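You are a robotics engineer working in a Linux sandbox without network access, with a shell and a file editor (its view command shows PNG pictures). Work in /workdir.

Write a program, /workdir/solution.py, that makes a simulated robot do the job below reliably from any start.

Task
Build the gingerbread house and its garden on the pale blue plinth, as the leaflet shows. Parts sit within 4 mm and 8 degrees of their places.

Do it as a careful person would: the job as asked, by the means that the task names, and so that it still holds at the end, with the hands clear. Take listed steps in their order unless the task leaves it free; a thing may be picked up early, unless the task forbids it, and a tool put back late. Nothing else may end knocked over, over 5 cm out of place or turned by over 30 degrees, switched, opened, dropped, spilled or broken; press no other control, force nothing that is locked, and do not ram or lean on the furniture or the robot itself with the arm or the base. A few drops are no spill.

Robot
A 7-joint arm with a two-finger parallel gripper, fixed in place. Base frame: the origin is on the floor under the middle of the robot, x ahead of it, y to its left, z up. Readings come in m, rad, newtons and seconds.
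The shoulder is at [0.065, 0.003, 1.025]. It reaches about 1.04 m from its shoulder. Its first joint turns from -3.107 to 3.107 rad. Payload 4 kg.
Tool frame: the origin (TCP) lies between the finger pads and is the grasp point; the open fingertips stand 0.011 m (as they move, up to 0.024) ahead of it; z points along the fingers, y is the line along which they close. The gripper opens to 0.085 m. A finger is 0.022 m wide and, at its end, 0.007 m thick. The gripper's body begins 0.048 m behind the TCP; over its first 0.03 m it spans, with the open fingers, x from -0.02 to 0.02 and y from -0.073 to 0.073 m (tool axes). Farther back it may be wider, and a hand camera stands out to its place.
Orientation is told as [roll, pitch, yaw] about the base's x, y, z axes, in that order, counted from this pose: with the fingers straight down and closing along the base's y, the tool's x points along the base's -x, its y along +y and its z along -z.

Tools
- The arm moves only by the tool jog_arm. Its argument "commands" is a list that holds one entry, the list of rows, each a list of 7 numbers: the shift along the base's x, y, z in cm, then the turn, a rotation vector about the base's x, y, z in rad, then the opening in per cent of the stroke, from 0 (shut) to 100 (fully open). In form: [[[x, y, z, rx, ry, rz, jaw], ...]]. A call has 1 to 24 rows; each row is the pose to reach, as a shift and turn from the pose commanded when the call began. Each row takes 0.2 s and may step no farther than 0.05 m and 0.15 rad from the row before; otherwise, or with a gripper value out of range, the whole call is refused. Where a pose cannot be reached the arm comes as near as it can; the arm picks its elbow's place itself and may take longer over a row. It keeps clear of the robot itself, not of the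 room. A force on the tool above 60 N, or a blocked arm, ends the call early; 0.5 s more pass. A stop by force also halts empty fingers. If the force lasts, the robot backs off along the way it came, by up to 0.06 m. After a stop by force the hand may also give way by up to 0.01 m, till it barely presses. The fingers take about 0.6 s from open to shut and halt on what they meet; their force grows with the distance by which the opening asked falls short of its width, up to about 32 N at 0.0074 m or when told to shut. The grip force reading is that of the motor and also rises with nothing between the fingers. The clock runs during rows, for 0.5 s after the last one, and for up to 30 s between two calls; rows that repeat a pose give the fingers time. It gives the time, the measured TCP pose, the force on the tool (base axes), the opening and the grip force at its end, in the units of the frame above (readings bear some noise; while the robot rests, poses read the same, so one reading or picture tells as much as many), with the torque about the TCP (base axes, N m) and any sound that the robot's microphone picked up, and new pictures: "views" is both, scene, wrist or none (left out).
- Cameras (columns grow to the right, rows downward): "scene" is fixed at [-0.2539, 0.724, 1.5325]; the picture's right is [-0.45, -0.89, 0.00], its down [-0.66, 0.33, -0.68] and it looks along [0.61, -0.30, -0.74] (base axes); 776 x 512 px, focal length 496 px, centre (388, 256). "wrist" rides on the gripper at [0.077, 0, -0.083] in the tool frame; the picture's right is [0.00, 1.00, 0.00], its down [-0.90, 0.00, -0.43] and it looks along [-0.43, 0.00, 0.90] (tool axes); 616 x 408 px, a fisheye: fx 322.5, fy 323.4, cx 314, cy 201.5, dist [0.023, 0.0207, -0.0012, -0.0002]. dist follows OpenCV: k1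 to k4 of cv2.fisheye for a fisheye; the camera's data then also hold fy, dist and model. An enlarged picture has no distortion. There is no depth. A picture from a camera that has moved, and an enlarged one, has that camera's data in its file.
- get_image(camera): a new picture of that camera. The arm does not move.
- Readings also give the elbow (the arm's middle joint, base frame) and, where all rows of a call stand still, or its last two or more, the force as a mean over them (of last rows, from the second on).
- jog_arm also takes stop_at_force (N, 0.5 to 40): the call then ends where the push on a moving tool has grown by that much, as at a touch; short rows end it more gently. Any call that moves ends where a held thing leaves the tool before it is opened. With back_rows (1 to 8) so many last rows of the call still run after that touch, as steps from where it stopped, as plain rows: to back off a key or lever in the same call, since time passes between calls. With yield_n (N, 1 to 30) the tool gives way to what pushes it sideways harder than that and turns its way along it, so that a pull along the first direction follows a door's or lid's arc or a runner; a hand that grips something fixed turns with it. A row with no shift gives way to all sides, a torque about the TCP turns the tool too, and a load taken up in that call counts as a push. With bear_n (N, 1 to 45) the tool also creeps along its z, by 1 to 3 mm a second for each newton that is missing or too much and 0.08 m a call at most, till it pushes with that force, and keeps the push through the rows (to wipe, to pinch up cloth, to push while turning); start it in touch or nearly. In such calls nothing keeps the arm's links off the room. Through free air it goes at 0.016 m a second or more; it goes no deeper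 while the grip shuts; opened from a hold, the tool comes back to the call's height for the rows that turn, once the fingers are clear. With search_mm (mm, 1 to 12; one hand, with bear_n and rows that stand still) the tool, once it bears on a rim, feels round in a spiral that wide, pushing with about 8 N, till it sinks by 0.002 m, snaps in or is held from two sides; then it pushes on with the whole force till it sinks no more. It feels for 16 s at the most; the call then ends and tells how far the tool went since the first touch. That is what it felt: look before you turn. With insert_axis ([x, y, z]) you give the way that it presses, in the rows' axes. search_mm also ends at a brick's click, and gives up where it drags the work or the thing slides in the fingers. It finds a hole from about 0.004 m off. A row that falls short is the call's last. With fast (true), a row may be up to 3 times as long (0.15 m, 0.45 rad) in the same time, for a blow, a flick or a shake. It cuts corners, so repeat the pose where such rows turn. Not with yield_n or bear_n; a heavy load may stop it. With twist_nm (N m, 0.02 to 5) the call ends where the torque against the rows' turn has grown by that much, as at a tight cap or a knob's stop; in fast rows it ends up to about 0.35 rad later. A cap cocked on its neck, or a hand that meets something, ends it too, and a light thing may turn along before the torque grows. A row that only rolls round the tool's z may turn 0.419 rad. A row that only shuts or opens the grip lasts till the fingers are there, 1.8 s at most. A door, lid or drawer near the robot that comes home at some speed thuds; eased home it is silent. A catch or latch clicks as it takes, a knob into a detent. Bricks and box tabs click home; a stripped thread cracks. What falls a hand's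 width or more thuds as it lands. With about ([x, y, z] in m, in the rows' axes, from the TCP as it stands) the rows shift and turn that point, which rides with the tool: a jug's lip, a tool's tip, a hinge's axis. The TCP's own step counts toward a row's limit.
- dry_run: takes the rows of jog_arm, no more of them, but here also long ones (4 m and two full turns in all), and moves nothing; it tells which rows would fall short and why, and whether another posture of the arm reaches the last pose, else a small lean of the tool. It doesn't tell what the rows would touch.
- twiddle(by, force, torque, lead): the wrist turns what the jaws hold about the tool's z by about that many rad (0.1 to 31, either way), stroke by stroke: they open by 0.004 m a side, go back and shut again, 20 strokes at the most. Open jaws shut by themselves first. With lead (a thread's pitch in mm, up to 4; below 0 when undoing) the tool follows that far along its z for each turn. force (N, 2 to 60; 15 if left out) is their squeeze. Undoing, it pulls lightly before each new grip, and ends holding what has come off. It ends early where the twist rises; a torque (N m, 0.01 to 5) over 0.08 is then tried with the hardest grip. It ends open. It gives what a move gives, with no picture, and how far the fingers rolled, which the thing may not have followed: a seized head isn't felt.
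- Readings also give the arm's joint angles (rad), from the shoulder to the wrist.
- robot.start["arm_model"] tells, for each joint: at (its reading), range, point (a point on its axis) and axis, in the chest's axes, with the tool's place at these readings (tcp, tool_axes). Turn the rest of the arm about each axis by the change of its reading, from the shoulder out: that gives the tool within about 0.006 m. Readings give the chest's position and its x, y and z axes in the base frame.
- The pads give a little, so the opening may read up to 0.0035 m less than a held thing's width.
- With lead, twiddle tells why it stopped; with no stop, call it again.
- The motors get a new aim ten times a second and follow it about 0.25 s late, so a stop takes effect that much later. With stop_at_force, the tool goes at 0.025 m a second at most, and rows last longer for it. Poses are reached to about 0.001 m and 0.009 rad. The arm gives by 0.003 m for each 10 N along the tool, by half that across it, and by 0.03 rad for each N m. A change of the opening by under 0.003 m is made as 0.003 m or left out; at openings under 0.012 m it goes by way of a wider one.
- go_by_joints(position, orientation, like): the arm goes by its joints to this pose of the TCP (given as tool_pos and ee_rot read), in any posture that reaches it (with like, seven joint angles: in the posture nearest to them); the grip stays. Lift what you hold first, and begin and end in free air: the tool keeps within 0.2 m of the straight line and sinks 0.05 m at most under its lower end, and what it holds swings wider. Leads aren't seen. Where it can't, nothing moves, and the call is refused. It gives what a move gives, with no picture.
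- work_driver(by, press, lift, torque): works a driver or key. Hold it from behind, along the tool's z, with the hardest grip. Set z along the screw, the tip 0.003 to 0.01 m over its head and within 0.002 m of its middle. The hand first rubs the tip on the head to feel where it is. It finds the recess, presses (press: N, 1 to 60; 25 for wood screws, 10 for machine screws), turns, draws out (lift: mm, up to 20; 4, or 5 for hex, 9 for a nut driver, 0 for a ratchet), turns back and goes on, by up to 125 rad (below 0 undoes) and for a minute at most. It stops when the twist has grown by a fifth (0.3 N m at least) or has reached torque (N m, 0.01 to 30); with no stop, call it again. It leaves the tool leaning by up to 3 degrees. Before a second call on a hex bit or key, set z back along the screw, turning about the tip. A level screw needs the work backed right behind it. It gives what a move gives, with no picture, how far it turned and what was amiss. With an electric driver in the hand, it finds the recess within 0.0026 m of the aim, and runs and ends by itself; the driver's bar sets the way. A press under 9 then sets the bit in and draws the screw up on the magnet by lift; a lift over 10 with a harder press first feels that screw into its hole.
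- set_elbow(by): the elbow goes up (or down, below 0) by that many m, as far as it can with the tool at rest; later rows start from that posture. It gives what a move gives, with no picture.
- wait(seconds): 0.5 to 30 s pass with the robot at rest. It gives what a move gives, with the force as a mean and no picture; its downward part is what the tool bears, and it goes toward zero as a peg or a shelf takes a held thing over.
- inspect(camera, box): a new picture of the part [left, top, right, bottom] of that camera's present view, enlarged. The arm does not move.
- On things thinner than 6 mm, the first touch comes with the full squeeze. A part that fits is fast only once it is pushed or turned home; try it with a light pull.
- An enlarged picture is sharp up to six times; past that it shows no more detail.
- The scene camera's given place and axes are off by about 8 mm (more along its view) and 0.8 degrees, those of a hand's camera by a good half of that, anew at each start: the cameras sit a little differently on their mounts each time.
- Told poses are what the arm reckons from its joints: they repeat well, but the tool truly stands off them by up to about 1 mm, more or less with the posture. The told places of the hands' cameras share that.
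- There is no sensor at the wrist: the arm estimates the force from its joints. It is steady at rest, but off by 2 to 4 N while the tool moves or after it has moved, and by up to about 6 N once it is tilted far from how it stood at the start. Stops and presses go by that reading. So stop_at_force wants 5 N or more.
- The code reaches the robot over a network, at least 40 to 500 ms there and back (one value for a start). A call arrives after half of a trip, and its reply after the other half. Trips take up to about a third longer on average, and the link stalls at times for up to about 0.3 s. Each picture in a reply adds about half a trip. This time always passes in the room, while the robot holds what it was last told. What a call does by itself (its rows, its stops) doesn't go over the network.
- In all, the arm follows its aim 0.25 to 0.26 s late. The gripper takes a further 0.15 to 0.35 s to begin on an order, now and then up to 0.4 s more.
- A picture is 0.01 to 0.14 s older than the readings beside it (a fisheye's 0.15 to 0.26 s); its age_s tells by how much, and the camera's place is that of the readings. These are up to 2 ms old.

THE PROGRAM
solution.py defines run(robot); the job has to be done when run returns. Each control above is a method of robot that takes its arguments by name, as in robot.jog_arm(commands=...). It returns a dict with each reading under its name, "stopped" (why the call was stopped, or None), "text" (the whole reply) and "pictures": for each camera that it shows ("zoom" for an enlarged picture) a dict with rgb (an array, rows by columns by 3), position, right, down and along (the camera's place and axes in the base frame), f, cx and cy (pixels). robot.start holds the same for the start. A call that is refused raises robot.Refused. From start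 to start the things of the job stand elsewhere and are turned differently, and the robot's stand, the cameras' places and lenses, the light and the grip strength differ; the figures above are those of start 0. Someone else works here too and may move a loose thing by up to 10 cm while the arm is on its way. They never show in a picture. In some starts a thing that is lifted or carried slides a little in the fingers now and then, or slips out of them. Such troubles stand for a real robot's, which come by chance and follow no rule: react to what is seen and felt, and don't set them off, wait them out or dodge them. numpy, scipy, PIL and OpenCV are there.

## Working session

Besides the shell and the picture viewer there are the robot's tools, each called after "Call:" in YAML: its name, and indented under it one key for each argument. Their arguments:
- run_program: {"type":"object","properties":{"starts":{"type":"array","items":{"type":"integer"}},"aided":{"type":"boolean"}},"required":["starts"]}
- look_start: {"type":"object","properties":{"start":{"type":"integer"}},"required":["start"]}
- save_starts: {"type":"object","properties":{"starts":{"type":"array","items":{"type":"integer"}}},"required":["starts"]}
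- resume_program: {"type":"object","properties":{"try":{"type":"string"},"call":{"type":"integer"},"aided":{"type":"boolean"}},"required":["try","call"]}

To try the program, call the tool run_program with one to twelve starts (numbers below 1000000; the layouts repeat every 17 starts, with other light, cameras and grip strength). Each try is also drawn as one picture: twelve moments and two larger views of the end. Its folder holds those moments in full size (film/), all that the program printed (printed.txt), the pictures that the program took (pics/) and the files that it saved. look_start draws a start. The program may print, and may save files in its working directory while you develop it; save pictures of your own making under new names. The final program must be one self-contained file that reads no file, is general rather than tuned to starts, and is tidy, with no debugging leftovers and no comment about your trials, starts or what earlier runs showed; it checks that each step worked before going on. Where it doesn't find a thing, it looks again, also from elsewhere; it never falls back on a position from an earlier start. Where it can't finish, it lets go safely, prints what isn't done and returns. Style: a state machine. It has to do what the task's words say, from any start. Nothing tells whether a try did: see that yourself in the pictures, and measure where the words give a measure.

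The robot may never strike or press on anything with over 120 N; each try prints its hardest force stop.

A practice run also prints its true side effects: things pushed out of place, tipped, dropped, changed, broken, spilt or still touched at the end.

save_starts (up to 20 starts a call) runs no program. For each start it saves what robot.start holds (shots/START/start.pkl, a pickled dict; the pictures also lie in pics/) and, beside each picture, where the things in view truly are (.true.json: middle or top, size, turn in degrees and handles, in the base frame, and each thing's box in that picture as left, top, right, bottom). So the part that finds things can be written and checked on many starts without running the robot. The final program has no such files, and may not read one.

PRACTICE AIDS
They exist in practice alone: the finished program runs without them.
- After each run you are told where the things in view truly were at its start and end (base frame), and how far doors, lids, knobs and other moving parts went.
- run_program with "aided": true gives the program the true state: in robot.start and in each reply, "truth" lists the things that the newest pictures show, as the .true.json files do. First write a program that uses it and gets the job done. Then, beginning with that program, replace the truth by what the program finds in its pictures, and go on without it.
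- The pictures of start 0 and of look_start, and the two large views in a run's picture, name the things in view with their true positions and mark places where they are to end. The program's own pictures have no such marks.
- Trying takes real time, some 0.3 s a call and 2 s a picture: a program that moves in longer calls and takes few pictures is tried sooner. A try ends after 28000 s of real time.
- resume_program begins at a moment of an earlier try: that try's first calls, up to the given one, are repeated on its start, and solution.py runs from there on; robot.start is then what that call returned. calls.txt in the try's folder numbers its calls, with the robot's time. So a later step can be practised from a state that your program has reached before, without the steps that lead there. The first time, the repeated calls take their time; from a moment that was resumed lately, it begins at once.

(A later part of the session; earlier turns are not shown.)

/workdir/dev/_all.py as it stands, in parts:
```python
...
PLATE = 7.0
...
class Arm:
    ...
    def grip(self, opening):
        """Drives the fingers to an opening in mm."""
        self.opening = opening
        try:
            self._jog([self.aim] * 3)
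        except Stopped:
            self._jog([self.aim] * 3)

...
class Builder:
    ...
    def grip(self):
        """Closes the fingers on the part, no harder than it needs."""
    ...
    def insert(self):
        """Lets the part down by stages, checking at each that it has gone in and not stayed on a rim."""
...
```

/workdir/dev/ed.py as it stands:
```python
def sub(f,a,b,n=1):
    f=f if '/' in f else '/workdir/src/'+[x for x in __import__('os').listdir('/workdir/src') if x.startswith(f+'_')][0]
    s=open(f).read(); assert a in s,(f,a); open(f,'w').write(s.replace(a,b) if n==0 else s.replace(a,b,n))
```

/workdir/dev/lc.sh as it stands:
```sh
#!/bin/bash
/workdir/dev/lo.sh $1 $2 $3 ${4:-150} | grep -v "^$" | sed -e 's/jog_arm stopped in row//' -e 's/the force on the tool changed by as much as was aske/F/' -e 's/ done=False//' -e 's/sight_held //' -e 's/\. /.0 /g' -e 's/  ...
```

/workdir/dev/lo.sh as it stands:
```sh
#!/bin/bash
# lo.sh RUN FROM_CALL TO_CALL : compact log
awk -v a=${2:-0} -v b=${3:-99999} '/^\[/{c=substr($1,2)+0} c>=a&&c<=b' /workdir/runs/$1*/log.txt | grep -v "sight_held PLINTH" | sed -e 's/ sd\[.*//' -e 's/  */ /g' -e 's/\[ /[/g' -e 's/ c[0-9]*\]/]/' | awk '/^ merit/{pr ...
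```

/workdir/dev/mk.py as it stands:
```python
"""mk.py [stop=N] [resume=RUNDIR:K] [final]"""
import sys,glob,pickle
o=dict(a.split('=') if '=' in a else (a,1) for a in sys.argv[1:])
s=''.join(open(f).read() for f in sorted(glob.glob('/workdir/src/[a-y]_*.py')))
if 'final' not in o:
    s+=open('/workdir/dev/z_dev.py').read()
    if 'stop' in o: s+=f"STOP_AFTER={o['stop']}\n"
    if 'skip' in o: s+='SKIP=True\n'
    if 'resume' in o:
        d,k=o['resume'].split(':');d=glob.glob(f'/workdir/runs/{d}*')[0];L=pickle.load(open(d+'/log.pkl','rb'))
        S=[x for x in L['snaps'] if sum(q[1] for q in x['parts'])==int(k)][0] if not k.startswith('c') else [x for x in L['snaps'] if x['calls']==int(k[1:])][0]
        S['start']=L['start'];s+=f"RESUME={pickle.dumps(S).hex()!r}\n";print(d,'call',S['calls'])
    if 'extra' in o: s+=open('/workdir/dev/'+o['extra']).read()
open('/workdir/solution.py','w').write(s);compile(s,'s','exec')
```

```bash
cd /workdir/dev; python - <<'E'
import glob,re,collections,numpy as np
D=collections.defaultdict(list)
for d in sorted(glob.glob('/workdir/runs/0*/log.txt')):
    name=d.split('/')[-2]
    if not (24<=int(name[:3])<=30 or int(name[:3])==36): continue
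    part=None
    for l in open(d):
        m=re.match(r'\[(\d+) .*?\] (reach|examine) (.*?) w\d',l)
        if m: part=m.group(3)
        m=re.match(r'\s*ask (\S+) -> (\S+)/(\S+)',l)
        if m and float(m.group(1))!=6.2: D[(part.replace('left ','').replace('right ','').replace('orange ','').replace('purple ',''),float(m.group(1)))].append((float(m.group(2)),float(m.group(3))))
for k in sorted(D):
    A=np.array(D[k]);print(k,len(A),'w',np.percentile(A[:,0],[0,50,100]).round(1),'f',np.percentile(A[:,1],[0,10,50,90,100]).round(1))
E
```

```text
('candy stick', 6.0) 2 w [10.1 10.1 10.1] f [10.4 11.  13.6 16.2 16.9]
('candy stick', 6.5) 17 w [ 9.9 10.  10.1] f [ 7.   8.4 14.1 15.3 19.7]
('candy stick', 7.0) 64 w [ 9.9 10.  10.1] f [ 5.9  7.  11.2 24.  26.9]
('candy stick', 8.0) 60 w [ 9.6 10.  10.1] f [ 2.2  4.2 10.4 24.2 27. ]
('chimney', 19.5) 3 w [22.7 22.7 22.7] f [5.8 5.8 5.9 6.4 6.5]
('chimney', 20.0) 5 w [22.7 22.7 22.7] f [3.6 3.8 4.3 6.4 7.1]
('chimney', 20.5) 13 w [22.4 22.7 22.9] f [ 3.6  3.9  6.   8.  10.2]
('chimney', 33.5) 7 w [35.6 36.4 36.5] f [5.5 6.  6.5 6.8 6.8]
('chimney', 34.0) 33 w [35.6 36.4 36.5] f [3.6 4.5 6.  7.6 8.9]
('chimney', 34.5) 59 w [36.  36.4 36.8] f [2.4 3.8 5.4 7.1 7.6]
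('fence', 13.0) 1 w [13. 13. 13.] f [0.3 0.3 0.3 0.3 0.3]
('gumdrop', 16.4) 10 w [16.4 16.8 17.6] f [0.6 1.  1.6 1.7 1.8]
('gumdrop', 16.5) 10 w [16.8 17.2 17.6] f [0.4 0.4 1.4 1.9 2.3]
('gumdrop', 16.6) 161 w [16.  17.6 17.8] f [0.3 1.3 2.2 3.  4.2]
('gumdrop', 16.8) 154 w [16.8 17.6 18. ] f [0.3 0.7 1.6 2.6 3.9]
('ridge roll', 10.5) 71 w [ 9.4 11.6 12.2] f [ 0.3  1.5  3.6  4.7 10.1]
('ridge roll', 12.9) 3 w [13.3 13.6 13.7] f [0.9 0.9 1.1 1.3 1.3]
('ridge roll', 13.1) 10 w [13.4 13.7 14. ] f [0.6 0.6 1.  1.3 1.3]
('ridge roll', 34.5) 1 w [36.8 36.8 36.8] f [6.1 6.1 6.1 6.1 6.1]
('roof panel', 10.5) 4 w [10.9 11.2 11.7] f [0.4 0.7 2.8 4.4 4.5]
('roof panel', 15.0) 41 w [17.8 18.  18.1] f [5.1 5.6 6.4 8.  8.5]
('roof panel', 15.5) 101 w [17.8 18.  18.1] f [ 3.2  4.4  6.   7.7 11.1]
('roof panel', 16.0) 141 w [17.8 18.  18.2] f [ 2.3  3.5  5.3  7.9 10.6]
('roof panel', 24.0) 1 w [23.5 23.5 23.5] f [0.3 0.3 0.3 0.3 0.3]
('roof panel', 34.5) 3 w [36.3 36.4 36.5] f [7.  7.1 7.5 8.6 8.9]
```

```bash
cd /workdir; python - <<'E'
import sys; sys.path.insert(0,'dev')
from ed import sub
sub('f','''# A grip is a width in mm, how many mm short of it the jaws are driven at each try, the force that then holds,
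# and how freely the part may shift in it, along and about the axes of the pads.
Grip = collections.namedtuple("Grip", "width shortfalls firm play", defaults=[1.0])''','''# A grip is a width in mm, how many mm short of it the jaws are driven at each try, the force that then holds,
# how freely the part may shift in it, along and about the axes of the pads, and the force that may have harmed it.
Grip = collections.namedtuple("Grip", "width shortfalls firm play harmful", defaults=[1.0, math.inf])''')
sub('f','PLATE_GRIP = Grip(PLATE, (0.85,) * 5, 2.4)','PLATE_GRIP = Grip(PLATE, (0.5, 0.5, 0.5, 0.5, 0.6, 0.6, 0.7, 0.8), 2.2, harmful=12)')
sub('i','''            if arm.squeeze > grip.firm * (1 - 0.12 * count) and arm.width < grip.width + 2.5:''','''            if arm.squeeze > grip.harmful:
                break
            if arm.squeeze > grip.firm * max(0.5, 1 - 0.12 * count) and arm.width < grip.width + 2.5:''')
E
dev/lc.sh 036_start66 560 690 150 | cut -c1-150
```

```text
[561] approach w6.8 g5.9 F[2.0 0.0 -2.] 
 fit158 FIGURE m0.65 d[-1.4 -0.5 -1.7][-0.1 2.3 0.1]
[567] align w6.8 g6.3 F[0.0 1.0 0.] off[-0.6 -0.3 40.5][-0.1 2.5 0.2]
 fit160 FIGURE m0.60 d[-1.7 -0.4 -2.8][-0.0 2.6 0.2]
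[571] insert w6.8 g5.9 F[0.0 1.0 0.] off[-0.2 0.1 16.2][0.2 0.4 0.2]
 STOPPED  6: F [0.2862, 0.3653, 0.8068] [0.8, 0.9, 2.8] 0.0068 5.6
 fit162 FIGURE m0.60 d[-0.6 0.2 0.6][-0.0 0.6 0.2]
 STOPPED  4: F [0.2863, 0.366, 0.8063] [0.6, -0.5, -0.3] 0.0068 6.4
 fit164 FIGURE m0.64 d[-0.6 0.2 1.9][-0.5 0.5 -0.4]
[582] withdraw w6.8 g6.3 F[0.0 0.0 -0.] off[-0.2 0.4 11.5][-0.4 0.4 -0.1]
[583] align w6.8 g6.2 F[0.0 -1.0 0.] off[-0.2 0.4 11.5][-0.4 0.4 -0.1]
 fit166 FIGURE m0.62 d[0.2 -0.1 1.9][-0.7 -0.7 -0.2]
[587] insert w6.8 g5.9 F[0.0 -1.0 0.] off[0.5 -0.1 18.3][-0.6 -0.8 0.0 ]
 fit168 FIGURE m0.61 d[-0.3 -0.1 1.7][-0.7 0.3 -0.3]
 fit170 FIGURE m0.64 d[-0.2 0.2 9.9][-0.5 -3.7 -0.4]
[598] withdraw w6.8 g6.3 F[-0.0 -1.0 4.] off[-1.5 0.0 9.9][0.3 -3.1 -0.1]
[599] align w6.8 g5.3 F[1.0 0.0 -0.] off[-1.5 0.0 9.9][0.3 -3.1 -0.1]
 fit172 FIGURE m0.60 d[0.4 -0.0 0.1][0.3 -1.2 0.1]
[604] align w6.8 g6.0 F[1.0 -1.0 -1.] off[-0.1 -0.5 18.4][0.5 -4.2 -0.1]
 fit174 FIGURE m0.60 d[0.3 -0.3 -0.4][0.3 -0.9 0.0 ]
[608] insert w6.8 g6.1 F[1.0 -1.0 -1.] off[0.0 -0.5 16.3][-0.0 0.3 0.0 ]
 fit176 FIGURE m0.64 d[-0.4 -0.1 0.2][0.1 0.0 -0.1]
 fit178 FIGURE m0.62 d[-1.5 0.1 1.2][0.5 2.3 0.3]
[619] release w6.8 g5.7 F[0.0 1.0 -0.] off[-3.0 -0.1 1.3][0.2 3.5 0.3]
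[621] check w15.6 g0.0 F[2.0 -0.0 -1.] off[0.0 0.0 0.][0.0 0.0 0.]
 fit179 confirm FIGURE m0.67 d[-0.4 -0.3 0.3][-0.1 -1.2 -0.1]
[624] choose figure w15.6 g0.1 F[2.0 -1.0 -1.] off[-0.4 -0.3 0.3][-0.1 -1.2 -0.1] done=True
[624] examine orange gumdrop w15.6 g0.1 F[2.0 -1.0 -1.] 
 fit180 examine ORANGE_GUMDROP m0.57 d[0.0 0.4 2.6][-0.2 -0.8 0.1]
 at_rest orange gumdrop m0.59 [-71.0 308.0 -2.] up[0.0 0.0 1.] x[0.5 -0.8 0.0 ]
 seated orange gumdrop m0.00 
[633] reach orange gumdrop w15.6 g0.1 F[0.0 1.0 -1.] 
 fit181 sight_part ORANGE_GUMDROP m0.69 d[1.2 0.4 0.5][-0.1 0.6 0.2]
[637] grip w30.8 g0.1 F[1.0 -0.0 -1.] plan 3.9 g0.2 pk1.7 z[-0.2 -0.0 -1.0 ] x[1.0 0.0 -0.2] -> z[0.1 0.1 -1.0 ] x[-0.7 -0.7 -0.2] r2 True
 fit182 sight_part ORANGE_GUMDROP m0.38 d[0.9 -0.2 0.3][0.2 0.1 0.1]
 ask 16.8 -> 17.6/2.3
[640] lift w17.6 g2.3 F[1.0 -1.0 -1.] 
[641] carry w17.6 g2.2 F[1.0 -0.0 -2.] 
[645] approach w17.6 g2.6 F[2.0 0.0 -1.] 
 fit184 ORANGE_GUMDROP m0.35 d[-0.1 0.6 -2.2][0.3 0.1 0.2]
[651] align w17.6 g2.7 F[-0.0 -1.0 -0.] off[-0.7 1.0 39.7][0.2 0.2 0.0 ]
 fit186 ORANGE_GUMDROP m0.26 d[0.0 0.1 -0.1][0.0 0.0 0.1]
[655] insert w17.6 g2.0 F[-0.0 -1.0 -0.] off[-0.3 -0.2 18.5][-0.5 -0.1 -0.1]
 fit188 ORANGE_GUMDROP m0.18 d[0.0 0.3 1.1][-0.0 -0.0 0.1]
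[661] release w17.6 g2.3 F[1.0 1.0 1.] off[0.7 -0.1 6.7][-0.1 0.0 -0.0 ]
[663] check w27.2 g0.0 F[0.0 1.0 -1.] off[0.0 0.0 0.][0.0 0.0 0.]
 fit189 confirm ORANGE_GUMDROP m0.47 d[1.9 0.0 12.2][-0.1 4.6 -0.3]
 seated orange gumdrop m0.64 [-39.0 -67.0 11.] up[-0.5 -0.1 0.9] x[0.7 0.5 -0.5]
[666] choose orange gumdrop w27.2 g0.0 F[0.0 1.0 -1.] off[-3.5 0.0 11.9][-1.5 29.5 -6.7]
[666] examine orange gumdrop w27.2 g0.0 F[0.0 1.0 -1.] 
 fit190 examine ORANGE_GUMDROP m0.55 d[2.3 0.8 -0.4][1.5 -4.2 0.7]
 at_rest orange gumdrop m0.26 [-39.0 -67.0 9.] up[-1.0 -0.0 0.] x[0.0 0.0 -1.]
 seated orange gumdrop m0.55 [-39.0 -67.0 10.] up[-0.4 -0.0 0.9] x[0.7 0.5 -0.4]
[674] reach orange gumdrop w27.2 g0.0 F[2.0 1.0 -0.] 
 fit191 sight_part ORANGE_GUMDROP m0.66 d[-0.5 -0.4 0.2][-1.0 0.5 0.9]
[680] grip w31.2 g0.1 F[1.0 -0.0 -0.] plan 3.7 g1.4 pk1.8 z[0.1 0.1 -1.0 ] x[-0.8 -0.6 -0.2] -> z[0.1 0.6 -0.8] x[-0.2 -0.8 -0.6] r2 False
 fit192 sight_part ORANGE_GUMDROP m0.41 d[-0.1 0.1 0.1][-0.1 0.0 0.1]
 ask 16.8 -> 17.6/1.1
 STOPPED  3: the held thing left the tool; the commanded pose is [0.3934, 0.2513, 0.7747] [0.8, -0.1, 0.1] 0.016 4.8
 ask 16.6 -> 16.0/4.2
[686] lift w16.0 g4.2 F[1.0 -0.0 0.] 
[687] carry w16.0 g4.2 F[1.0 -1.0 -1.] 
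[689] approach w16.0 g3.9 F[1.0 0.0 1.] 
 fit193 ORANGE_GUMDROP m0.50 d[-0.0 0.6 -0.5][0.4 0.0 0.4]
```

```bash
cd /workdir; dev/lc.sh 036_start82 645 830 150 | cut -c1-150 | grep -v "PLINTH"
```

```text
[645] choose figure w16.0 g0.1 F[-2.0 0.0 -2.] off[0.4 -0.2 1.3][0.1 -0.3 0.4] done=True
[645] examine orange gumdrop w16.0 g0.1 F[-2.0 0.0 -2.] 
 fit165 examine ORANGE_GUMDROP m0.58 d[0.4 1.4 2.0 ][-0.9 -1.0 0.2]
 at_rest orange gumdrop m0.60 [137.0 425.0 -5.] up[0.0 -0.0 1.] x[-1.0 -0.0 0.]
 seated orange gumdrop m0.00 
[652] reach orange gumdrop w16.0 g0.0 F[-5.0 -1.0 -2.] 
 fit166 sight_part ORANGE_GUMDROP m0.58 d[0.2 -0.2 -0.0 ][-0.0 -0.0 0.]
[656] grip w30.8 g0.0 F[-1.0 1.0 -1.] plan 0.8 g0.6 pk0.0 z[0.3 0.3 -0.9] x[0.6 0.7 0.4] -> z[0.2 0.4 -0.9] x[0.5 0.8 0.4] r2 False
 fit167 sight_part ORANGE_GUMDROP m0.50 d[-0.1 0.1 -0.0 ][-0.1 0.2 -0.0 ]
 ask 16.8 -> 17.6/1.7
 STOPPED  3: the held thing left the tool; the commanded pose is [0.6328, 0.537, 0.7564] [-1.2, 1.1, -1.0] 0.0172 0.1
 ask 16.5 -> 16.8/1.4
 ask 16.4 -> 16.8/0.6
[668] let_go w16.8 g0.6 F[-1.0 1.0 -1.] 
[670] choose orange gumdrop w30.8 g0.0 F[-4.0 -2.0 -4.] off[619.9 304.9 -2.9][0.3 0.2 -13.0 ]
[670] examine orange gumdrop w30.8 g0.0 F[-4.0 -2.0 -4.] 
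 fit168 examine ORANGE_GUMDROP m0.41 d[-0.1 -0.8 -0.1][1.1 0.4 -0.0 ]
 at_rest orange gumdrop m0.46 [138.0 425.0 -6.] up[-0.0 0.0 1.] x[-0.5 0.9 -0.0 ]
 seated orange gumdrop m0.00 
[678] reach orange gumdrop w30.8 g0.0 F[-3.0 0.0 -2.] 
 fit169 sight_part ORANGE_GUMDROP m0.49 d[-0.4 -0.6 0.1][0.2 -0.3 -0.3]
[685] grip w30.8 g0.0 F[-2.0 -2.0 0.] plan 0.8 g0.6 pk0.1 z[0.3 0.2 -0.9] x[-0.8 -0.5 -0.4] -> z[0.2 -0.4 -0.9] x[-0.5 0.8 -0.4] r2 False
 fit170 sight_part ORANGE_GUMDROP m0.30 d[-0.4 -0.7 0.0 ][-0.1 0.0 0.0 ]
 ask 16.8 -> 16.8/0.5
 ask 16.4 -> 16.8/1.6
[696] lift w16.8 g1.6 F[-2.0 -2.0 0.] 
[697] carry w16.8 g1.4 F[-2.0 -2.0 -4.] 
[700] approach w16.8 g0.9 F[-3.0 2.0 1.] 
 fit171 ORANGE_GUMDROP m0.46 d[0.2 0.4 -0.8][-0.0 -0.1 0.0 ]
[705] align w16.8 g1.4 F[-2.0 1.0 -1.] off[0.8 0.3 36.2][0.1 -0.1 -0.2]
 fit172 ORANGE_GUMDROP m0.44 d[0.2 0.4 -1.0 ][-0.2 -0.1 -0.0 ]
[708] insert w16.8 g1.1 F[-2.0 -1.0 -0.] off[-0.0 0.1 12.0 ][-0.1 -0.2 -0.2]
 fit173 ORANGE_GUMDROP m0.38 d[0.1 0.4 -0.7][0.1 -0.1 -0.0 ]
[713] release w16.8 g1.3 F[-1.0 0.0 1.] off[-0.0 0.1 0.7][0.1 -0.1 -0.2]
[715] choose orange gumdrop w26.4 g0.0 F[-3.0 0.0 -2.] off[0.0 0.0 0.][0.0 0.0 0.]
[715] examine orange gumdrop w26.4 g0.0 F[-3.0 0.0 -2.] 
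 fit174 examine ORANGE_GUMDROP m0.49 d[0.3 -0.1 2.4][0.1 0.2 -0.4]
 at_rest orange gumdrop m0.50 [91.0 -264.0 -2.] up[-0.0 0.0 1.] x[-1.0 -0.0 -0.]
 seated orange gumdrop m0.00 
[723] reach orange gumdrop w26.4 g0.0 F[-1.0 -1.0 -1.] 
 fit175 sight_part ORANGE_GUMDROP m0.55 d[-1.1 -0.2 0.2][0.5 -0.8 -0.3]
[727] grip w31.6 g0.1 F[-4.0 0.0 1.] plan 3.4 g0.2 pk0.0 z[-0.1 0.2 -1.0 ] x[0.5 -0.8 -0.2] -> z[0.1 0.1 -1.0 ] x[-0.7 -0.7 -0.2] r2 True
 fit176 sight_part ORANGE_GUMDROP m0.48 d[-0.3 0.0 0.3][0.2 -0.5 -0.3]
 ask 16.8 -> 16.8/0.5
 ask 16.4 -> 16.8/1.0
[738] let_go w16.8 g1.0 F[-4.0 0.0 1.] 
[740] choose orange gumdrop w31.6 g0.0 F[-3.0 -1.0 -3.] off[42.8 229.5 -3.5][1.5 -0.8 76.1]
[740] examine orange gumdrop w31.6 g0.0 F[-3.0 -1.0 -3.] 
 fit177 examine ORANGE_GUMDROP m0.57 d[1.0 0.9 0.9][-0.7 1.4 0.1]
 at_rest orange gumdrop m0.58 [91.0 -263.0 -2.] up[0.0 0.0 1.] x[-1.0 -0.0 0.]
 seated orange gumdrop m0.00 
[748] reach orange gumdrop w31.6 g0.3 F[-2.0 -0.0 -2.] 
 fit178 sight_part ORANGE_GUMDROP m0.77 d[-1.1 -0.1 0.2][-0.3 -0.1 0.1]
[753] grip w31.6 g0.2 F[-3.0 1.0 0.] plan 3.4 g0.2 pk0.0 z[0.2 0.1 -1.0 ] x[-0.8 -0.5 -0.2] -> z[0.1 0.1 -1.0 ] x[-0.7 -0.7 -0.2] r2 True
 fit179 sight_part ORANGE_GUMDROP m0.71 d[0.0 -0.2 0.6][-0.0 -1.0 0.2]
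 ask 16.8 -> 17.6/1.8
 ask 16.6 -> 17.6/1.9
 ask 16.6 -> 17.6/2.0
[760] lift w17.6 g2.0 F[-2.0 -0.0 -0.] 
[761] carry w17.6 g1.4 F[-2.0 -1.0 -2.] 
[763] approach w17.6 g2.1 F[-2.0 -1.0 -0.] 
 fit181 ORANGE_GUMDROP m0.48 d[0.1 0.3 0.0 ][0.0 -0.2 -0.1]
[769] align w17.6 g1.5 F[-2.0 -2.0 2.] off[0.4 1.1 41.8][-0.1 -0.1 -0.4]
 fit183 ORANGE_GUMDROP m0.33 d[0.0 0.4 0.3][-0.0 -0.0 -0.1]
[773] insert w17.6 g1.8 F[-2.0 -2.0 2.] off[0.2 0.4 17.7][-0.2 0.1 0.1]
 fit185 ORANGE_GUMDROP m0.42 d[-0.0 0.3 -0.1][-0.0 -0.0 -0.1]
[779] release w17.6 g1.6 F[-3.0 -2.0 -1.] off[-0.6 -0.1 4.2][-0.2 0.1 0.1]
[781] check w27.2 g0.1 F[-0.0 -2.0 -2.] off[0.0 0.0 0.][0.0 0.0 0.]
 fit186 confirm ORANGE_GUMDROP m0.72 d[-0.4 -0.5 1.2][-0.3 -0.9 0.0 ]
 seated orange gumdrop m0.73 [-42.0 -70.0 3.] up[-0.0 -0.0 1.] x[1.0 -0.0 -0.]
[784] choose orange gumdrop w27.2 g0.1 F[-0.0 -2.0 -2.] off[0.2 -0.4 1.6][-2.2 -0.5 134.9] done=True
[784] examine purple gumdrop w27.2 g0.1 F[-0.0 -2.0 -2.] 
 fit187 examine PURPLE_GUMDROP m0.49 d[0.5 0.3 1.9][-1.1 1.0 0.4]
 at_rest purple gumdrop m0.51 [-111.0 200.0 -2.] up[-0.0 0.0 1.] x[0.3 -1.0 -0.0 ]
 seated purple gumdrop m0.00 
[792] reach purple gumdrop w27.2 g0.1 F[-2.0 0.0 -1.] 
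 fit188 sight_part PURPLE_GUMDROP m0.67 d[-0.9 -0.4 0.4][0.0 -1.0 -0.2]
[797] grip w31.2 g0.0 F[-2.0 -1.0 1.] plan 0.8 g0.0 pk0.0 z[0.0 0.0 -1.] x[0.7 0.7 0.0 ] -> z[0.0 0.0 -1.] x[-0.3 1.0 0.0 ] r2 True
 fit189 sight_part PURPLE_GUMDROP m0.71 d[-0.2 0.3 0.4][0.1 -0.7 0.1]
 ask 16.8 -> 17.6/0.6
 STOPPED  3: the held thing left the tool; the commanded pose is [0.3896, 0.3186, 0.7632] [-1.7, -0.6, 0.1] 0.026 1.7
 ask 16.6 -> 16.8/0.9
 ask 16.6 -> 17.2/0.5
 ask 16.5 -> 16.8/1.4
 ask 16.4 -> 17.2/1.0
[809] let_go w17.2 g1.0 F[-2.0 -1.0 0.] 
[811] choose purple gumdrop w31.2 g0.0 F[-2.0 -2.0 -3.] off[314.6 -12.2 -3.2][-0.9 -2.1 -58.8]
[811] examine purple gumdrop w31.2 g0.0 F[-2.0 -2.0 -3.] 
 fit190 examine PURPLE_GUMDROP m0.58 d[0.9 -1.0 1.3][-0.9 1.9 0.4]
 at_rest purple gumdrop m0.59 [-111.0 199.0 -2.] up[0.0 0.0 1.] x[-0.5 -0.9 0.0 ]
 seated purple gumdrop m0.00 
[818] reach purple gumdrop w31.2 g0.2 F[-4.0 2.0 -2.] 
 fit191 sight_part PURPLE_GUMDROP m0.69 d[-1.2 -0.8 0.3][0.4 -0.9 -0.1]
[824] grip w31.2 g0.0 F[-2.0 -0.0 -0.] plan 0.8 g0.0 pk0.0 z[0.0 -0.0 -1.] x[-0.9 0.5 -0.0 ] -> z[0.0 0.0 -1.] x[-0.3 1.0 0.0 ] r2 True
 fit192 sight_part PURPLE_GUMDROP m0.73 d[-0.2 -0.2 0.4][0.1 -0.9 -0.2]
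 ask 16.8 -> 17.6/1.6
 ask 16.6 -> 17.6/0.9
 ask 16.6 -> 17.6/1.2
 ask 16.5 -> 17.6/1.3
 ask 16.4 -> 17.6/1.8
```

```bash
cd /workdir/dev; python - <<'E'
import glob,re,collections,numpy as np
rows=[]
for d in sorted(glob.glob('/workdir/runs/0*/log.txt')):
    name=d.split('/')[-2]
    if not (24<=int(name[:3])<=30 or int(name[:3])==36): continue
    part=None;cur=None;n=0
    for l in open(d):
        m=re.match(r'\[(\d+) .*?\] (\w+) (.*?) ?w([\d.]+) g([\d.]+)(.*)',l)
        if 'ask' in l and '->' in l and not m: n+=1
        if not m: continue
        c,st,p,w,g,rest=m.groups()
        if st in('reach','examine'): part=p
        if not part or 'gumdrop' not in part: continue
        if st=='grip': n=0;final='True' in rest
        if st=='lift': cur=dict(name=name,c=c,w=float(w),g=float(g),n=n,final=final,ev=[]);rows.append(cur)
        if st=='let_go' and cur is None: rows.append(dict(name=name,c=c,w=float(w),g=float(g),n=n,final=final,ev=['LETGO']))
        if cur and st in('lost','withdraw','recover','set_aside','let_go'): cur['ev'].append(st)
        if cur and st=='choose':
            if cur['final'] and 'done=True' not in rest: cur['ev'].append('notdone')
            cur=None
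for lo,hi in ((0,1.6),(1.6,2),(2,2.4),(2.4,2.8),(2.8,9)):
    B=[r for r in rows if lo<=r['g']<hi and 'LETGO' not in r['ev']];print(lo,hi,len(B),collections.Counter(e for r in B for e in set(r['ev'])))
for n in range(1,6):
    B=[r for r in rows if r['n']==n and 'LETGO' not in r['ev']];print('tries',n,len(B),collections.Counter(e for r in B for e in set(r['ev'])))
print([(r['name'],r['w'],r['g']) for r in rows if 'LETGO' in r['ev']])
print([(r['name'],r['c'],r['w'],r['g'],r['ev']) for r in rows if r['ev'] and 'LETGO' not in r['ev']])
E
```

```text
0 1.6 1 Counter({'lost': 1})
1.6 2 14 Counter({'notdone': 4, 'withdraw': 1})
2 2.4 46 Counter({'notdone': 5, 'withdraw': 3, 'lost': 2, 'recover': 2})
2.4 2.8 49 Counter({'notdone': 3, 'withdraw': 2, 'recover': 1})
2.8 9 41 Counter({'notdone': 3, 'withdraw': 1})
tries 1 24 Counter({'notdone': 5, 'withdraw': 2, 'lost': 1, 'recover': 1})
tries 2 95 Counter({'withdraw': 5, 'notdone': 4, 'recover': 2, 'lost': 1})
tries 3 25 Counter({'notdone': 4})
tries 4 4 Counter({'notdone': 2, 'lost': 1})
tries 5 3 Counter()
[('028_start63', 16.3, 0.1), ('028_start63', 16.3, 0.0), ('028_start63', 16.6, 0.1), ('029_start66', 16.8, 0.0), ('036_start82', 16.8, 0.6), ('036_start82', 16.8, 1.0), ('036_start82', 17.2, 1.0)]
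[('024_start49', '640', 17.5, 2.2, ['notdone']), ('024_start49', '696', 17.5, 2.3, ['notdone']), ('024_start49', '748', 17.5, 1.7, ['notdone']), ('024_start49', '802', 17.5, 1.8, ['notdone']), ('024_start49', '853', 17.5, 2.0, ['notdone']), ('024_start49', '904', 17.5, 2.4, ['notdone']), ('024_start49', '958', 17.5, 1.9, ['notdone']), ('024_start49', '1010', 16.8, 1.3, ['lost']), ('026_start53', '736', 17.6, 2.4, ['withdraw', 'recover', 'recover']), ('028_start63', '627', 17.6, 2.3, ['withdraw', 'notdone']), ('028_start63', '776', 17.3, 2.0, ['withdraw', 'recover', 'recover', 'lost']), ('029_start66', '609', 17.6, 2.9, ['notdone']), ('029_start66', '650', 17.6, 3.9, ['withdraw', 'notdone']), ('029_start66', '742', 16.8, 1.7, ['notdone']), ('029_start66', '788', 17.6, 2.3, ['withdraw', 'withdraw', 'recover', 'lost']), ('029_start66', '897', 16.4, 1.6, ['withdraw']), ('030_start66', '723', 17.6, 2.6, ['notdone']), ('030_start83', '670', 17.6, 3.4, ['notdone']), ('030_start83', '759', 17.6, 2.7, ['withdraw', 'withdraw']), ('030_start83', '1064', 17.6, 2.6, ['notdone']), ('036_start66', '640', 17.6, 2.3, ['notdone'])]
```

```bash
cd /workdir; python - <<'E'
import sys; sys.path.insert(0,'dev')
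from ed import sub
sub('f','(1.2, 1.4, 1.4, 1.5, 1.6), 2.2,','(1.2, 1.4, 1.4, 1.5, 1.6), 1.9,')
E
grep -n -B6 -A5 "SHORT" runs/036_start91/log.txt | cut -c1-200 | head -40; echo; dev/lc.sh 036_start87 55 95 150 | cut -c1-150 | grep -v PLINTH;  dev/lc.sh 036_start87 170 200 150 | cut -c1-170 | grep -v PLINTH
```

```text
281-   fit112 sight_part DARK_TREE m0.67 d[ 0.2  0.5 -0.4][ 0.  -0.6  0. ]
282-[447 t768 c82] grip  w20.0 g0.1 F[-1. -1.  0.] plan 0.0 g0.0 pk0.0 z[-0. -0. -1.] x[-0. -1. -0.] -> z[ 0. -0. -1.] x[0. 1. 0.] r2 True
283-   fit113 sight_part DARK_TREE m0.72 d[ 0.1  0.2 -0.4][-0.   0.  -0.1]
284-   ask 6.2 -> 6.8/2.6
285-[450 t772 c82] lift  w6.8 g2.6 F[-1. -1.  0.] 
286-[451 t775 c82] carry  w6.8 g2.3 F[-1. -2.  1.] 
287:   SHORT [ 0.049 -0.006 -0.016  0.003  0.003  0.599] [ 0.46  1.46 -1.81  1.36 -1.63 -1.83  3.06] [ 1.    0.76  0.    1.38 -0.    1.01  0.76]
288:   SHORT [ 0.051 -0.005 -0.017 -0.008 -0.001  0.588] [ 0.48  1.49 -1.86  1.36 -1.58 -1.87  3.06] [1.   0.75 0.   1.39 0.01 1.   0.76]
289:   SHORT [ 0.048 -0.006 -0.015  0.002  0.007  0.597] [ 0.49  1.56 -1.96  1.36 -1.5  -1.95  3.06] [ 0.99  0.76  0.    1.38 -0.01  1.    0.77]
290:   SHORT [-0.    -0.002  0.115 -0.001  0.001  0.009] [ 0.52  1.48 -2.05  1.3  -1.52 -2.05  3.06] [ 1.    0.68  0.    1.32 -0.01  1.14  0.75]
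291-[461 t806 c82] approach  w6.8 g2.4 F[-0. -2.  2.] 
292-   fit114 sight_held PLINTH q0.65 d[-0.1 -0.5  0.1][ 0. -0. -0.]
293-   fit115 sight_held DARK_TREE m0.62 d[-0.4 -1.1  0.1][-0.5  0.6 -0.9]
294-[467 t813 c82] align  w6.8 g1.8 F[-2. -2.  1.] off[-0.9 -1.5 42.4][-0.4  0.9 -0.9] done=False
295-   fit116 sight_held PLINTH q0.71 d[ 0.1 -0.5  0.7][-0.  0. -0.]

[55] approach w6.7 g2.5 F[0.0 -1.0 -1.] 
 fit14 DOOR_GABLE m0.65 d[-1.7 -1.4 1.8][-1.2 1.3 1.5]
[61] align w6.7 g1.8 F[1.0 -1.0 0.] off[-2.5 -1.4 43.5][-1.4 1.6 1.4]
 fit16 DOOR_GABLE m0.63 d[-0.5 -0.8 -0.1][-0.3 0.4 0.2]
[65] insert w6.7 g2.2 F[2.0 -1.0 0.] off[0.2 -0.2 16.7][-0.3 0.2 0.2]
 fit18 DOOR_GABLE m0.63 d[-0.9 0.1 3.5][0.1 1.4 -0.1]
[71] withdraw w6.7 g2.5 F[3.0 -1.0 3.] off[-1.0 0.9 13.8][0.4 0.9 -0.0 ]
[72] align w6.7 g2.3 F[3.0 0.0 -1.] off[-1.0 0.9 13.8][0.4 0.9 -0.0 ]
 fit20 DOOR_GABLE m0.66 d[0.7 1.4 -0.6][0.9 -0.7 -0.6]
[77] align w6.7 g2.2 F[2.0 -0.0 -2.] off[0.7 1.8 17.1][1.3 -0.0 -0.6]
 fit22 DOOR_GABLE m0.65 d[0.9 1.4 -0.4][0.9 -0.8 -0.6]
[81] insert w6.7 g2.2 F[2.0 -0.0 -2.] off[-0.0 0.1 17.5][0.2 0.2 -0.1]
 fit24 DOOR_GABLE m0.73 d[1.2 1.1 -0.7][0.4 -0.9 -0.5]
 fit26 DOOR_GABLE m0.69 d[1.0 0.9 -0.5][0.3 -1.1 -0.5]
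[92] release w6.7 g2.6 F[0.0 1.0 2.] off[-0.1 -0.3 1.1][-0.4 0.1 -0.0 ]
[94] check w15.9 g0.1 F[2.0 -1.0 -2.] off[0.0 0.0 0.][0.0 0.0 0.]
 fit27 confirm DOOR_GABLE m0.70 d[-0.3 -0.3 1.4][-0.1 0.1 0.0 ]
[171] check w15.7 g0.0 F[1.0 -2.0 -1.] off[0.0 0.0 0.][0.0 0.0 0.]
 fit49 confirm WALL m0.67 d[0.0 0.3 1.2][0.6 -0.2 -0.0 ]
[174] choose right wall w15.7 g0.0 F[1.0 -1.0 -1.] off[0.0 0.3 1.2][0.6 -0.2 -0.0 ] done=True
[174] reach left wall w15.7 g0.0 F[1.0 -1.0 -1.] 
 fit50 sight_part WALL m0.88 d[-1.0 -1.6 -0.4][-0.4 0.1 -0.0 ]
[180] grip w19.7 g0.1 F[2.0 -1.0 -2.] plan 2.5 g2.0 pk0.5 z[0.0 0.7 -0.7] x[0.0 0.7 0.7] -> z[0.0 0.7 -0.7] x[0.0 0.7 0.7] r2 False
 fit51 sight_part WALL m0.78 d[-0.5 -0.2 -0.5][-0.2 0.3 0.0 ]
 ask 6.2 -> 7.3/2.8
[183] lift w7.3 g2.8 F[2.0 -1.0 -3.] 
[184] carry w6.7 g2.3 F[2.0 -3.0 -3.] 
[185] approach w6.7 g2.5 F[0.0 -2.0 -3.] 
 fit52 WALL m0.72 d[1.9 0.2 0.3][0.4 -0.7 0.3]
[190] align w6.7 g2.2 F[2.0 -1.0 -1.] off[1.8 0.3 42.4][0.4 -0.8 0.5]
 fit53 WALL m0.69 d[1.7 0.1 0.2][0.4 -0.6 0.5]
[193] insert w6.7 g2.1 F[2.0 -1.0 -1.] off[-0.1 -0.3 16.7][-0.2 0.1 0.1]
 fit54 WALL m0.68 d[2.1 -0.1 0.2][0.3 -0.7 0.4]
 fit55 WALL m0.67 d[1.8 -0.2 0.5][0.1 -0.7 0.4]
```

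```bash
cd /workdir; cat src/h_plan.py
```

```text
# ---------------------------------------------------------------------------------------------------- planning

CLEAR, ROOMY, TIGHT = 15 * MM, 8 * MM, 0.6 * MM
EASY, DETOUR, HOPELESS = 13.0, 3.0, 45.0
Pick = collections.namedtuple("Pick", "cost pose opening")
Place = collections.namedtuple("Place", "cost goal route stages retreat opening")
Plan = collections.namedtuple("Plan", "cost grasp pick place final")
Viewpoint = collections.namedtuple("Viewpoint", "cost sight tool")


def crowding(movers, bodies):
    """A cost that grows as the movers come near the bodies, and is prohibitive where they touch."""
    distances = gaps(movers, bodies, ROOMY)
    return 3 * ((1 - distances / ROOMY) ** 2).sum() + HOPELESS * (distances.min() < TIGHT)


def cheapest(options, bound=HOPELESS):
    """The cheapest outcome under a bound; each option is a least cost and a function that works out the rest."""
    best = None
    for least, work_out in sorted(options, key=lambda option: option[0]):
        if least >= bound:
            break
        outcome = work_out(least)
        if outcome is not None and outcome.cost < bound:
            best, bound = outcome, outcome.cost
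    return best


def wariness(part, tool):
    """A cost for a pose of the tool that is like one at which something went wrong with the part."""
    return sum(2.5 * max(0.0, 1 - np.abs((tool - other) * [1, 1, 1, 40]).max() / 0.7) for other in part.mishaps)


def raised(pose, mm):
    return shifted(pose, mm * MM * UP)


def swept(shape, *poses):
    """A shape at short steps along the straight lines between some poses."""
    counts = [math.ceil(np.linalg.norm((end - start)[:3, 3]) / (11 * MM)) for start, end in zip(poses, poses[1:])]
    return [Body(shape, between(start, end, step / count)) for start, end, count in zip(poses, poses[1:], counts)
            for step in range(count)] + [Body(shape, poses[-1])]


class Planner:
    """Chooses grasps, ways and viewpoints that the arm reaches and that keep the hand off everything else."""

    def __init__(self, arm, cameras, bench):
        self.arm, self.cameras, self.bench = arm, cameras, bench

    def strain(self, tool):
        """A cost that grows as the joints come near their limits, at a pose and over it."""
        if tool[2, 2] > -0.4 or abs(tool[2, 1]) > 0.65:
            return HOPELESS
        slack = min(self.arm.slack(tool), self.arm.slack(raised(tool, 80)))
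        wound = abs(self.arm.joints_for(tool)[6]) > 2.9
        return HOPELESS if slack < 0.08 else 6 * max(0.0, 0.45 - slack) + 0.7 * wound

    def pick(self, part, pose, grasp, bound=HOPELESS):
        """The best way to come down with a grasp on a part at a pose."""
        bodies = self.bench.bodies(part) + [self.bench.leaflet(placed(pose, part.shape.corners))]

        def work_out(twin, opening, least):
            tool = twin @ grasp.pose
            cost = crowding(swept(hand(opening), raised(tool, 60), tool), bodies)
            return Pick(least + cost + 3 * (1 - self.visible(part, twin, tool)) ** 2, twin, opening)

        options = []
        for twin in (pose @ twin for twin in part.kind.twins):
            tool = twin @ grasp.pose
            cost = self.strain(tool) + 30 * tool[2, 1] ** 2 + wariness(part, tool)
            options += [(cost + extra, functools.partial(work_out, twin, round(grasp.grip.width + play)))
                        for play, extra in ((13, 0), (7, 0.5))]
        return cheapest(options, bound)

    def routes(self, entry):
        """Ways for a part to get over its goal: straight, from the front, or askew between the gables.

        Askew, it swings shut like a door from inside the house, so that neither end can catch on a gable's edge.
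        """
        front = shifted(entry, -45 * MM * self.bench.kit[:3, 0])
        inward = unit((placed(self.bench.plinth.pose, HOUSE_MIDDLE) - entry[:3, 3]) * [1, 1, 0])
        askew = [shifted(entry, 19 * MM * inward) @ at(yaw=twist) for twist in (25, -25)]
        return [(0.0, [raised(entry, 25), entry]), (0.8, [raised(front, 20), front, entry]),
                *[(0.3, [raised(pose, 60), pose, entry]) for pose in askew]]

    def place(self, part, goal, stages, grasp, bound=HOPELESS):
        """The best way to bring a part to a goal with a grasp, and to leave it there."""
        bodies = self.bench.bodies(part) + [self.bench.leaflet()]
        closed, opening = round(grasp.grip.width), round(grasp.grip.width + 9)

        def bring(twin, route, least):
            way = [raised(route[0], 50), *route]
            cost = crowding(swept(hand(closed), *(pose @ grasp.pose for pose in way)), bodies)
            cost += crowding(swept(part.shape, *way[:-1]), bodies)
            cost += 3 * (1 - self.visible(part, route[-1], route[-1] @ grasp.pose))
            return Place(least + cost, twin, route, stages, None, opening)

        def leave(place, tool, retreat, least):
            hands = swept(hand(opening), tool, shifted(tool, retreat), raised(shifted(tool, retreat), 50))
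            return place._replace(cost=least + crowding(hands, bodies), retreat=retreat)

        def work_out(twin, least):
            tool = raised(twin, stages[-1]) @ grasp.pose
            if gaps([Body(hand(opening), tool)], bodies, ROOMY).min() < TIGHT:
                return None
            place = cheapest([(least + extra + 0.5 * self.strain(route[0] @ grasp.pose),
                               functools.partial(bring, twin, route))
                              for extra, route in self.routes(raised(twin, stages[0]))], bound)
            ways = [UP, -tool[:3, 2], -self.bench.kit[:3, 0]]
            return place and cheapest([(place.cost + 0.1 * rank, functools.partial(leave, place, tool, way * 45 * MM))
                                       for rank, way in enumerate(ways) if abs(way @ tool[:3, 1]) < 0.15], bound)

        tools = [goal @ twin @ grasp.pose for twin in part.kind.twins]
        return cheapest([(self.strain(tool) + 30 * twin[2, 1] ** 2 + wariness(part, tool),
                          functools.partial(work_out, goal @ twin))
                         for twin, tool in zip(part.kind.twins, tools)], bound)

    def visible(self, part, pose, tool):
        """The share of a part at a pose that the rest of the kit leaves open to the wrist camera."""
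        points = placed(pose, part.shape.cloud[::len(part.shape.cloud) // 40 + 1])
        eye = (tool @ self.cameras.mount)[:3, 3]
        return 1 - np.any([body.hides(points, eye) for body in self.bench.part_bodies(part)], 0).mean()

    def transfer(self, part, goal, stages, final):
        """The best plan for taking a part to a goal with one grasp, or None."""
        def work_out(grasp, least):
            pick = self.pick(part, part.pose, grasp, HOPELESS - least)
            place = pick and self.place(part, goal, stages, grasp, HOPELESS - least - pick.cost)
            return place and Plan(least + pick.cost + place.cost, grasp, pick, place, final)

        return cheapest([(grasp.cost, functools.partial(work_out, grasp)) for grasp in part.kind.grasps])

    def stations(self, part):
        """Where a part can be set down for a while, and by which stages: vacant slots, or a free spot of the mat."""
        bench, shape = self.bench, part.shape
        foot = shape.corners[shape.corners[:, 2] < -10 * MM]
        slots = [(bench.kit @ other.home, part.kind.stages) for other in bench.parts if other.home is not None and (
            other is part or other.done and len(foot) and other.shape.distance(foot).max() < 0.1 * MM)]
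        if slots and part.pose[2, 2] > 0.9:
            return slots
        obstacles, edge = [bench.plinth, *bench.fixtures[3:], *bench.part_bodies(part)], round(shape.radius / MM)

        def worth(spot):
            column = spot + np.outer(np.arange(3, 40, 6) * MM, UP)
            room = min(body.distance(column, shape.radius + 0.05) for body in obstacles) - shape.radius
            return min(room, 3 * room - 0.03) - 0.25 * abs(np.linalg.norm((spot - self.arm.shoulder)[:2]) - 0.55)

        spot = max((bench.point(x, y, MAT_Z) for x in range(edge - 165, 125 - edge, 15)
                    for y in range(edge - 415, 415 - edge, 15)), key=worth)
        return slots + [(lying(shape, frame(rotation=bench.kit[:3, :3]) @ spin @ rest, spot), (12, 0))
                        for rest in part.kind.rests for spin in spins(8)]

    def plan(self, part):
        """The first leg of the best way for a part to its place, with up to two stops for a new grasp, or None."""
        goal, stages = self.bench.goal(part), part.kind.stages
        direct = self.transfer(part, goal, stages, True)
        if direct is not None and direct.cost < EASY:
            return direct

        def costs(way, *where):
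            outcomes = [way(part, *where, grasp) for grasp in part.kind.grasps]
            return np.array([math.inf if outcome is None else outcome.cost + grasp.cost / 2
                             for outcome, grasp in zip(outcomes, part.kind.grasps)])

        stations = self.stations(part)
        table = np.array([costs(self.pick, pose) for pose, _ in stations])
        onward = (table + costs(self.place, goal, stages)).min(1)
        onward = np.minimum(onward, ((table[:, None] + table).min(2) + DETOUR + onward).min(1))
        totals = (table + costs(self.pick, part.pose)).min(1) + DETOUR + onward
        for index in np.argsort(totals):
            if totals[index] < (math.inf if direct is None else direct.cost):
                leg = self.transfer(part, *stations[index], False)
                if leg is not None:
                    return leg
        return direct

    def removal(self, part):
        """The best plan for taking a part off the house and setting it down out of the way, or None."""
        legs = [self.transfer(part, *station, False) for station in self.stations(part)]
        return min(filter(None, legs), key=lambda leg: leg.cost, default=None)

    def refuge(self, part, grasp):
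        """The best way to set a held part down out of the way, or None."""
        places = [self.place(part, pose, stages, grasp) for pose, stages in self.stations(part)]
        return min(filter(None, places), key=lambda place: place.cost, default=None)

    def viewpoints(self, target, distance, count, part=None):
        """Tool poses from which the wrist camera sees a point from well different directions."""
        bodies, options = self.bench.bodies(), []
        for heading, tilt in itertools.product(np.arange(0, 360, 20) * DEG, (0.1, 0.35, 0.6, 0.8)):
            tool = self.cameras.tool_for(target, distance, heading, tilt)
            if self.arm.slack(tool) > 0.15 and abs(self.arm.joints_for(tool)[6]) < 2.9:
                options.append((abs(tilt - 0.4), unit(target - (tool @ self.cameras.mount)[:3, 3]), tool))

        def work_out(sight, tool, least):
            room = gaps([Body(hand(round(self.arm.opening)), tool)], [*bodies, self.bench.leaflet([target])], 0.02)
            unseen = 0 if part is None else 1 - self.visible(part, part.pose, tool)
            return Viewpoint(least + 4 * unseen + HOPELESS * (room.min() < 0.02), sight, tool)

        chosen, joints = [], self.arm.joints
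        for _ in range(count):
            best = cheapest([(cost + 0.15 * np.abs(self.arm.joints_for(tool) - joints).max()
                              + sum(4 * max(0.0, 0.65 - np.linalg.norm(sight - other.sight)) for other in chosen),
                              functools.partial(work_out, sight, tool)) for cost, sight, tool in options])
            if best is not None:
                chosen.append(best)
                joints = self.arm.joints_for(best.tool)
        return [viewpoint.tool for viewpoint in chosen]

    def crossing(self, goal, carried):
        """The lowest arch on which the hand, with what it carries, gets from over where it is to over a goal."""
        bodies, shapes = self.bench.bodies(carried), [(hand(round(self.arm.opening)), np.eye(4))]
        if carried is not None:
            shapes.append((carried.shape, carried.held))
        tools, rises = [self.arm.aim, *self.arm.course(self.arm.aim, goal)], []
        for tool in tools:
            for rise in np.arange(0, 0.25, 0.008):
                lifted = self.arm.within_reach(shifted(tool, rise * UP))
                if gaps([Body(shape, lifted @ offset) for shape, offset in shapes], bodies, CLEAR).min() >= CLEAR:
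                    break
            rises.append(rise)
        arch = np.array(rises)
        for first, last in itertools.combinations(range(len(arch)), 2):
            chord = np.linspace(rises[first], rises[last], last - first + 1)
            arch[first:last + 1] = np.maximum(arch[first:last + 1], chord)
        return [self.arm.within_reach(shifted(tool, rise * UP)) for tool, rise in zip(tools, arch)]
```

```bash
cd /workdir; python dev/mk.py
```

```text
(no output)
```

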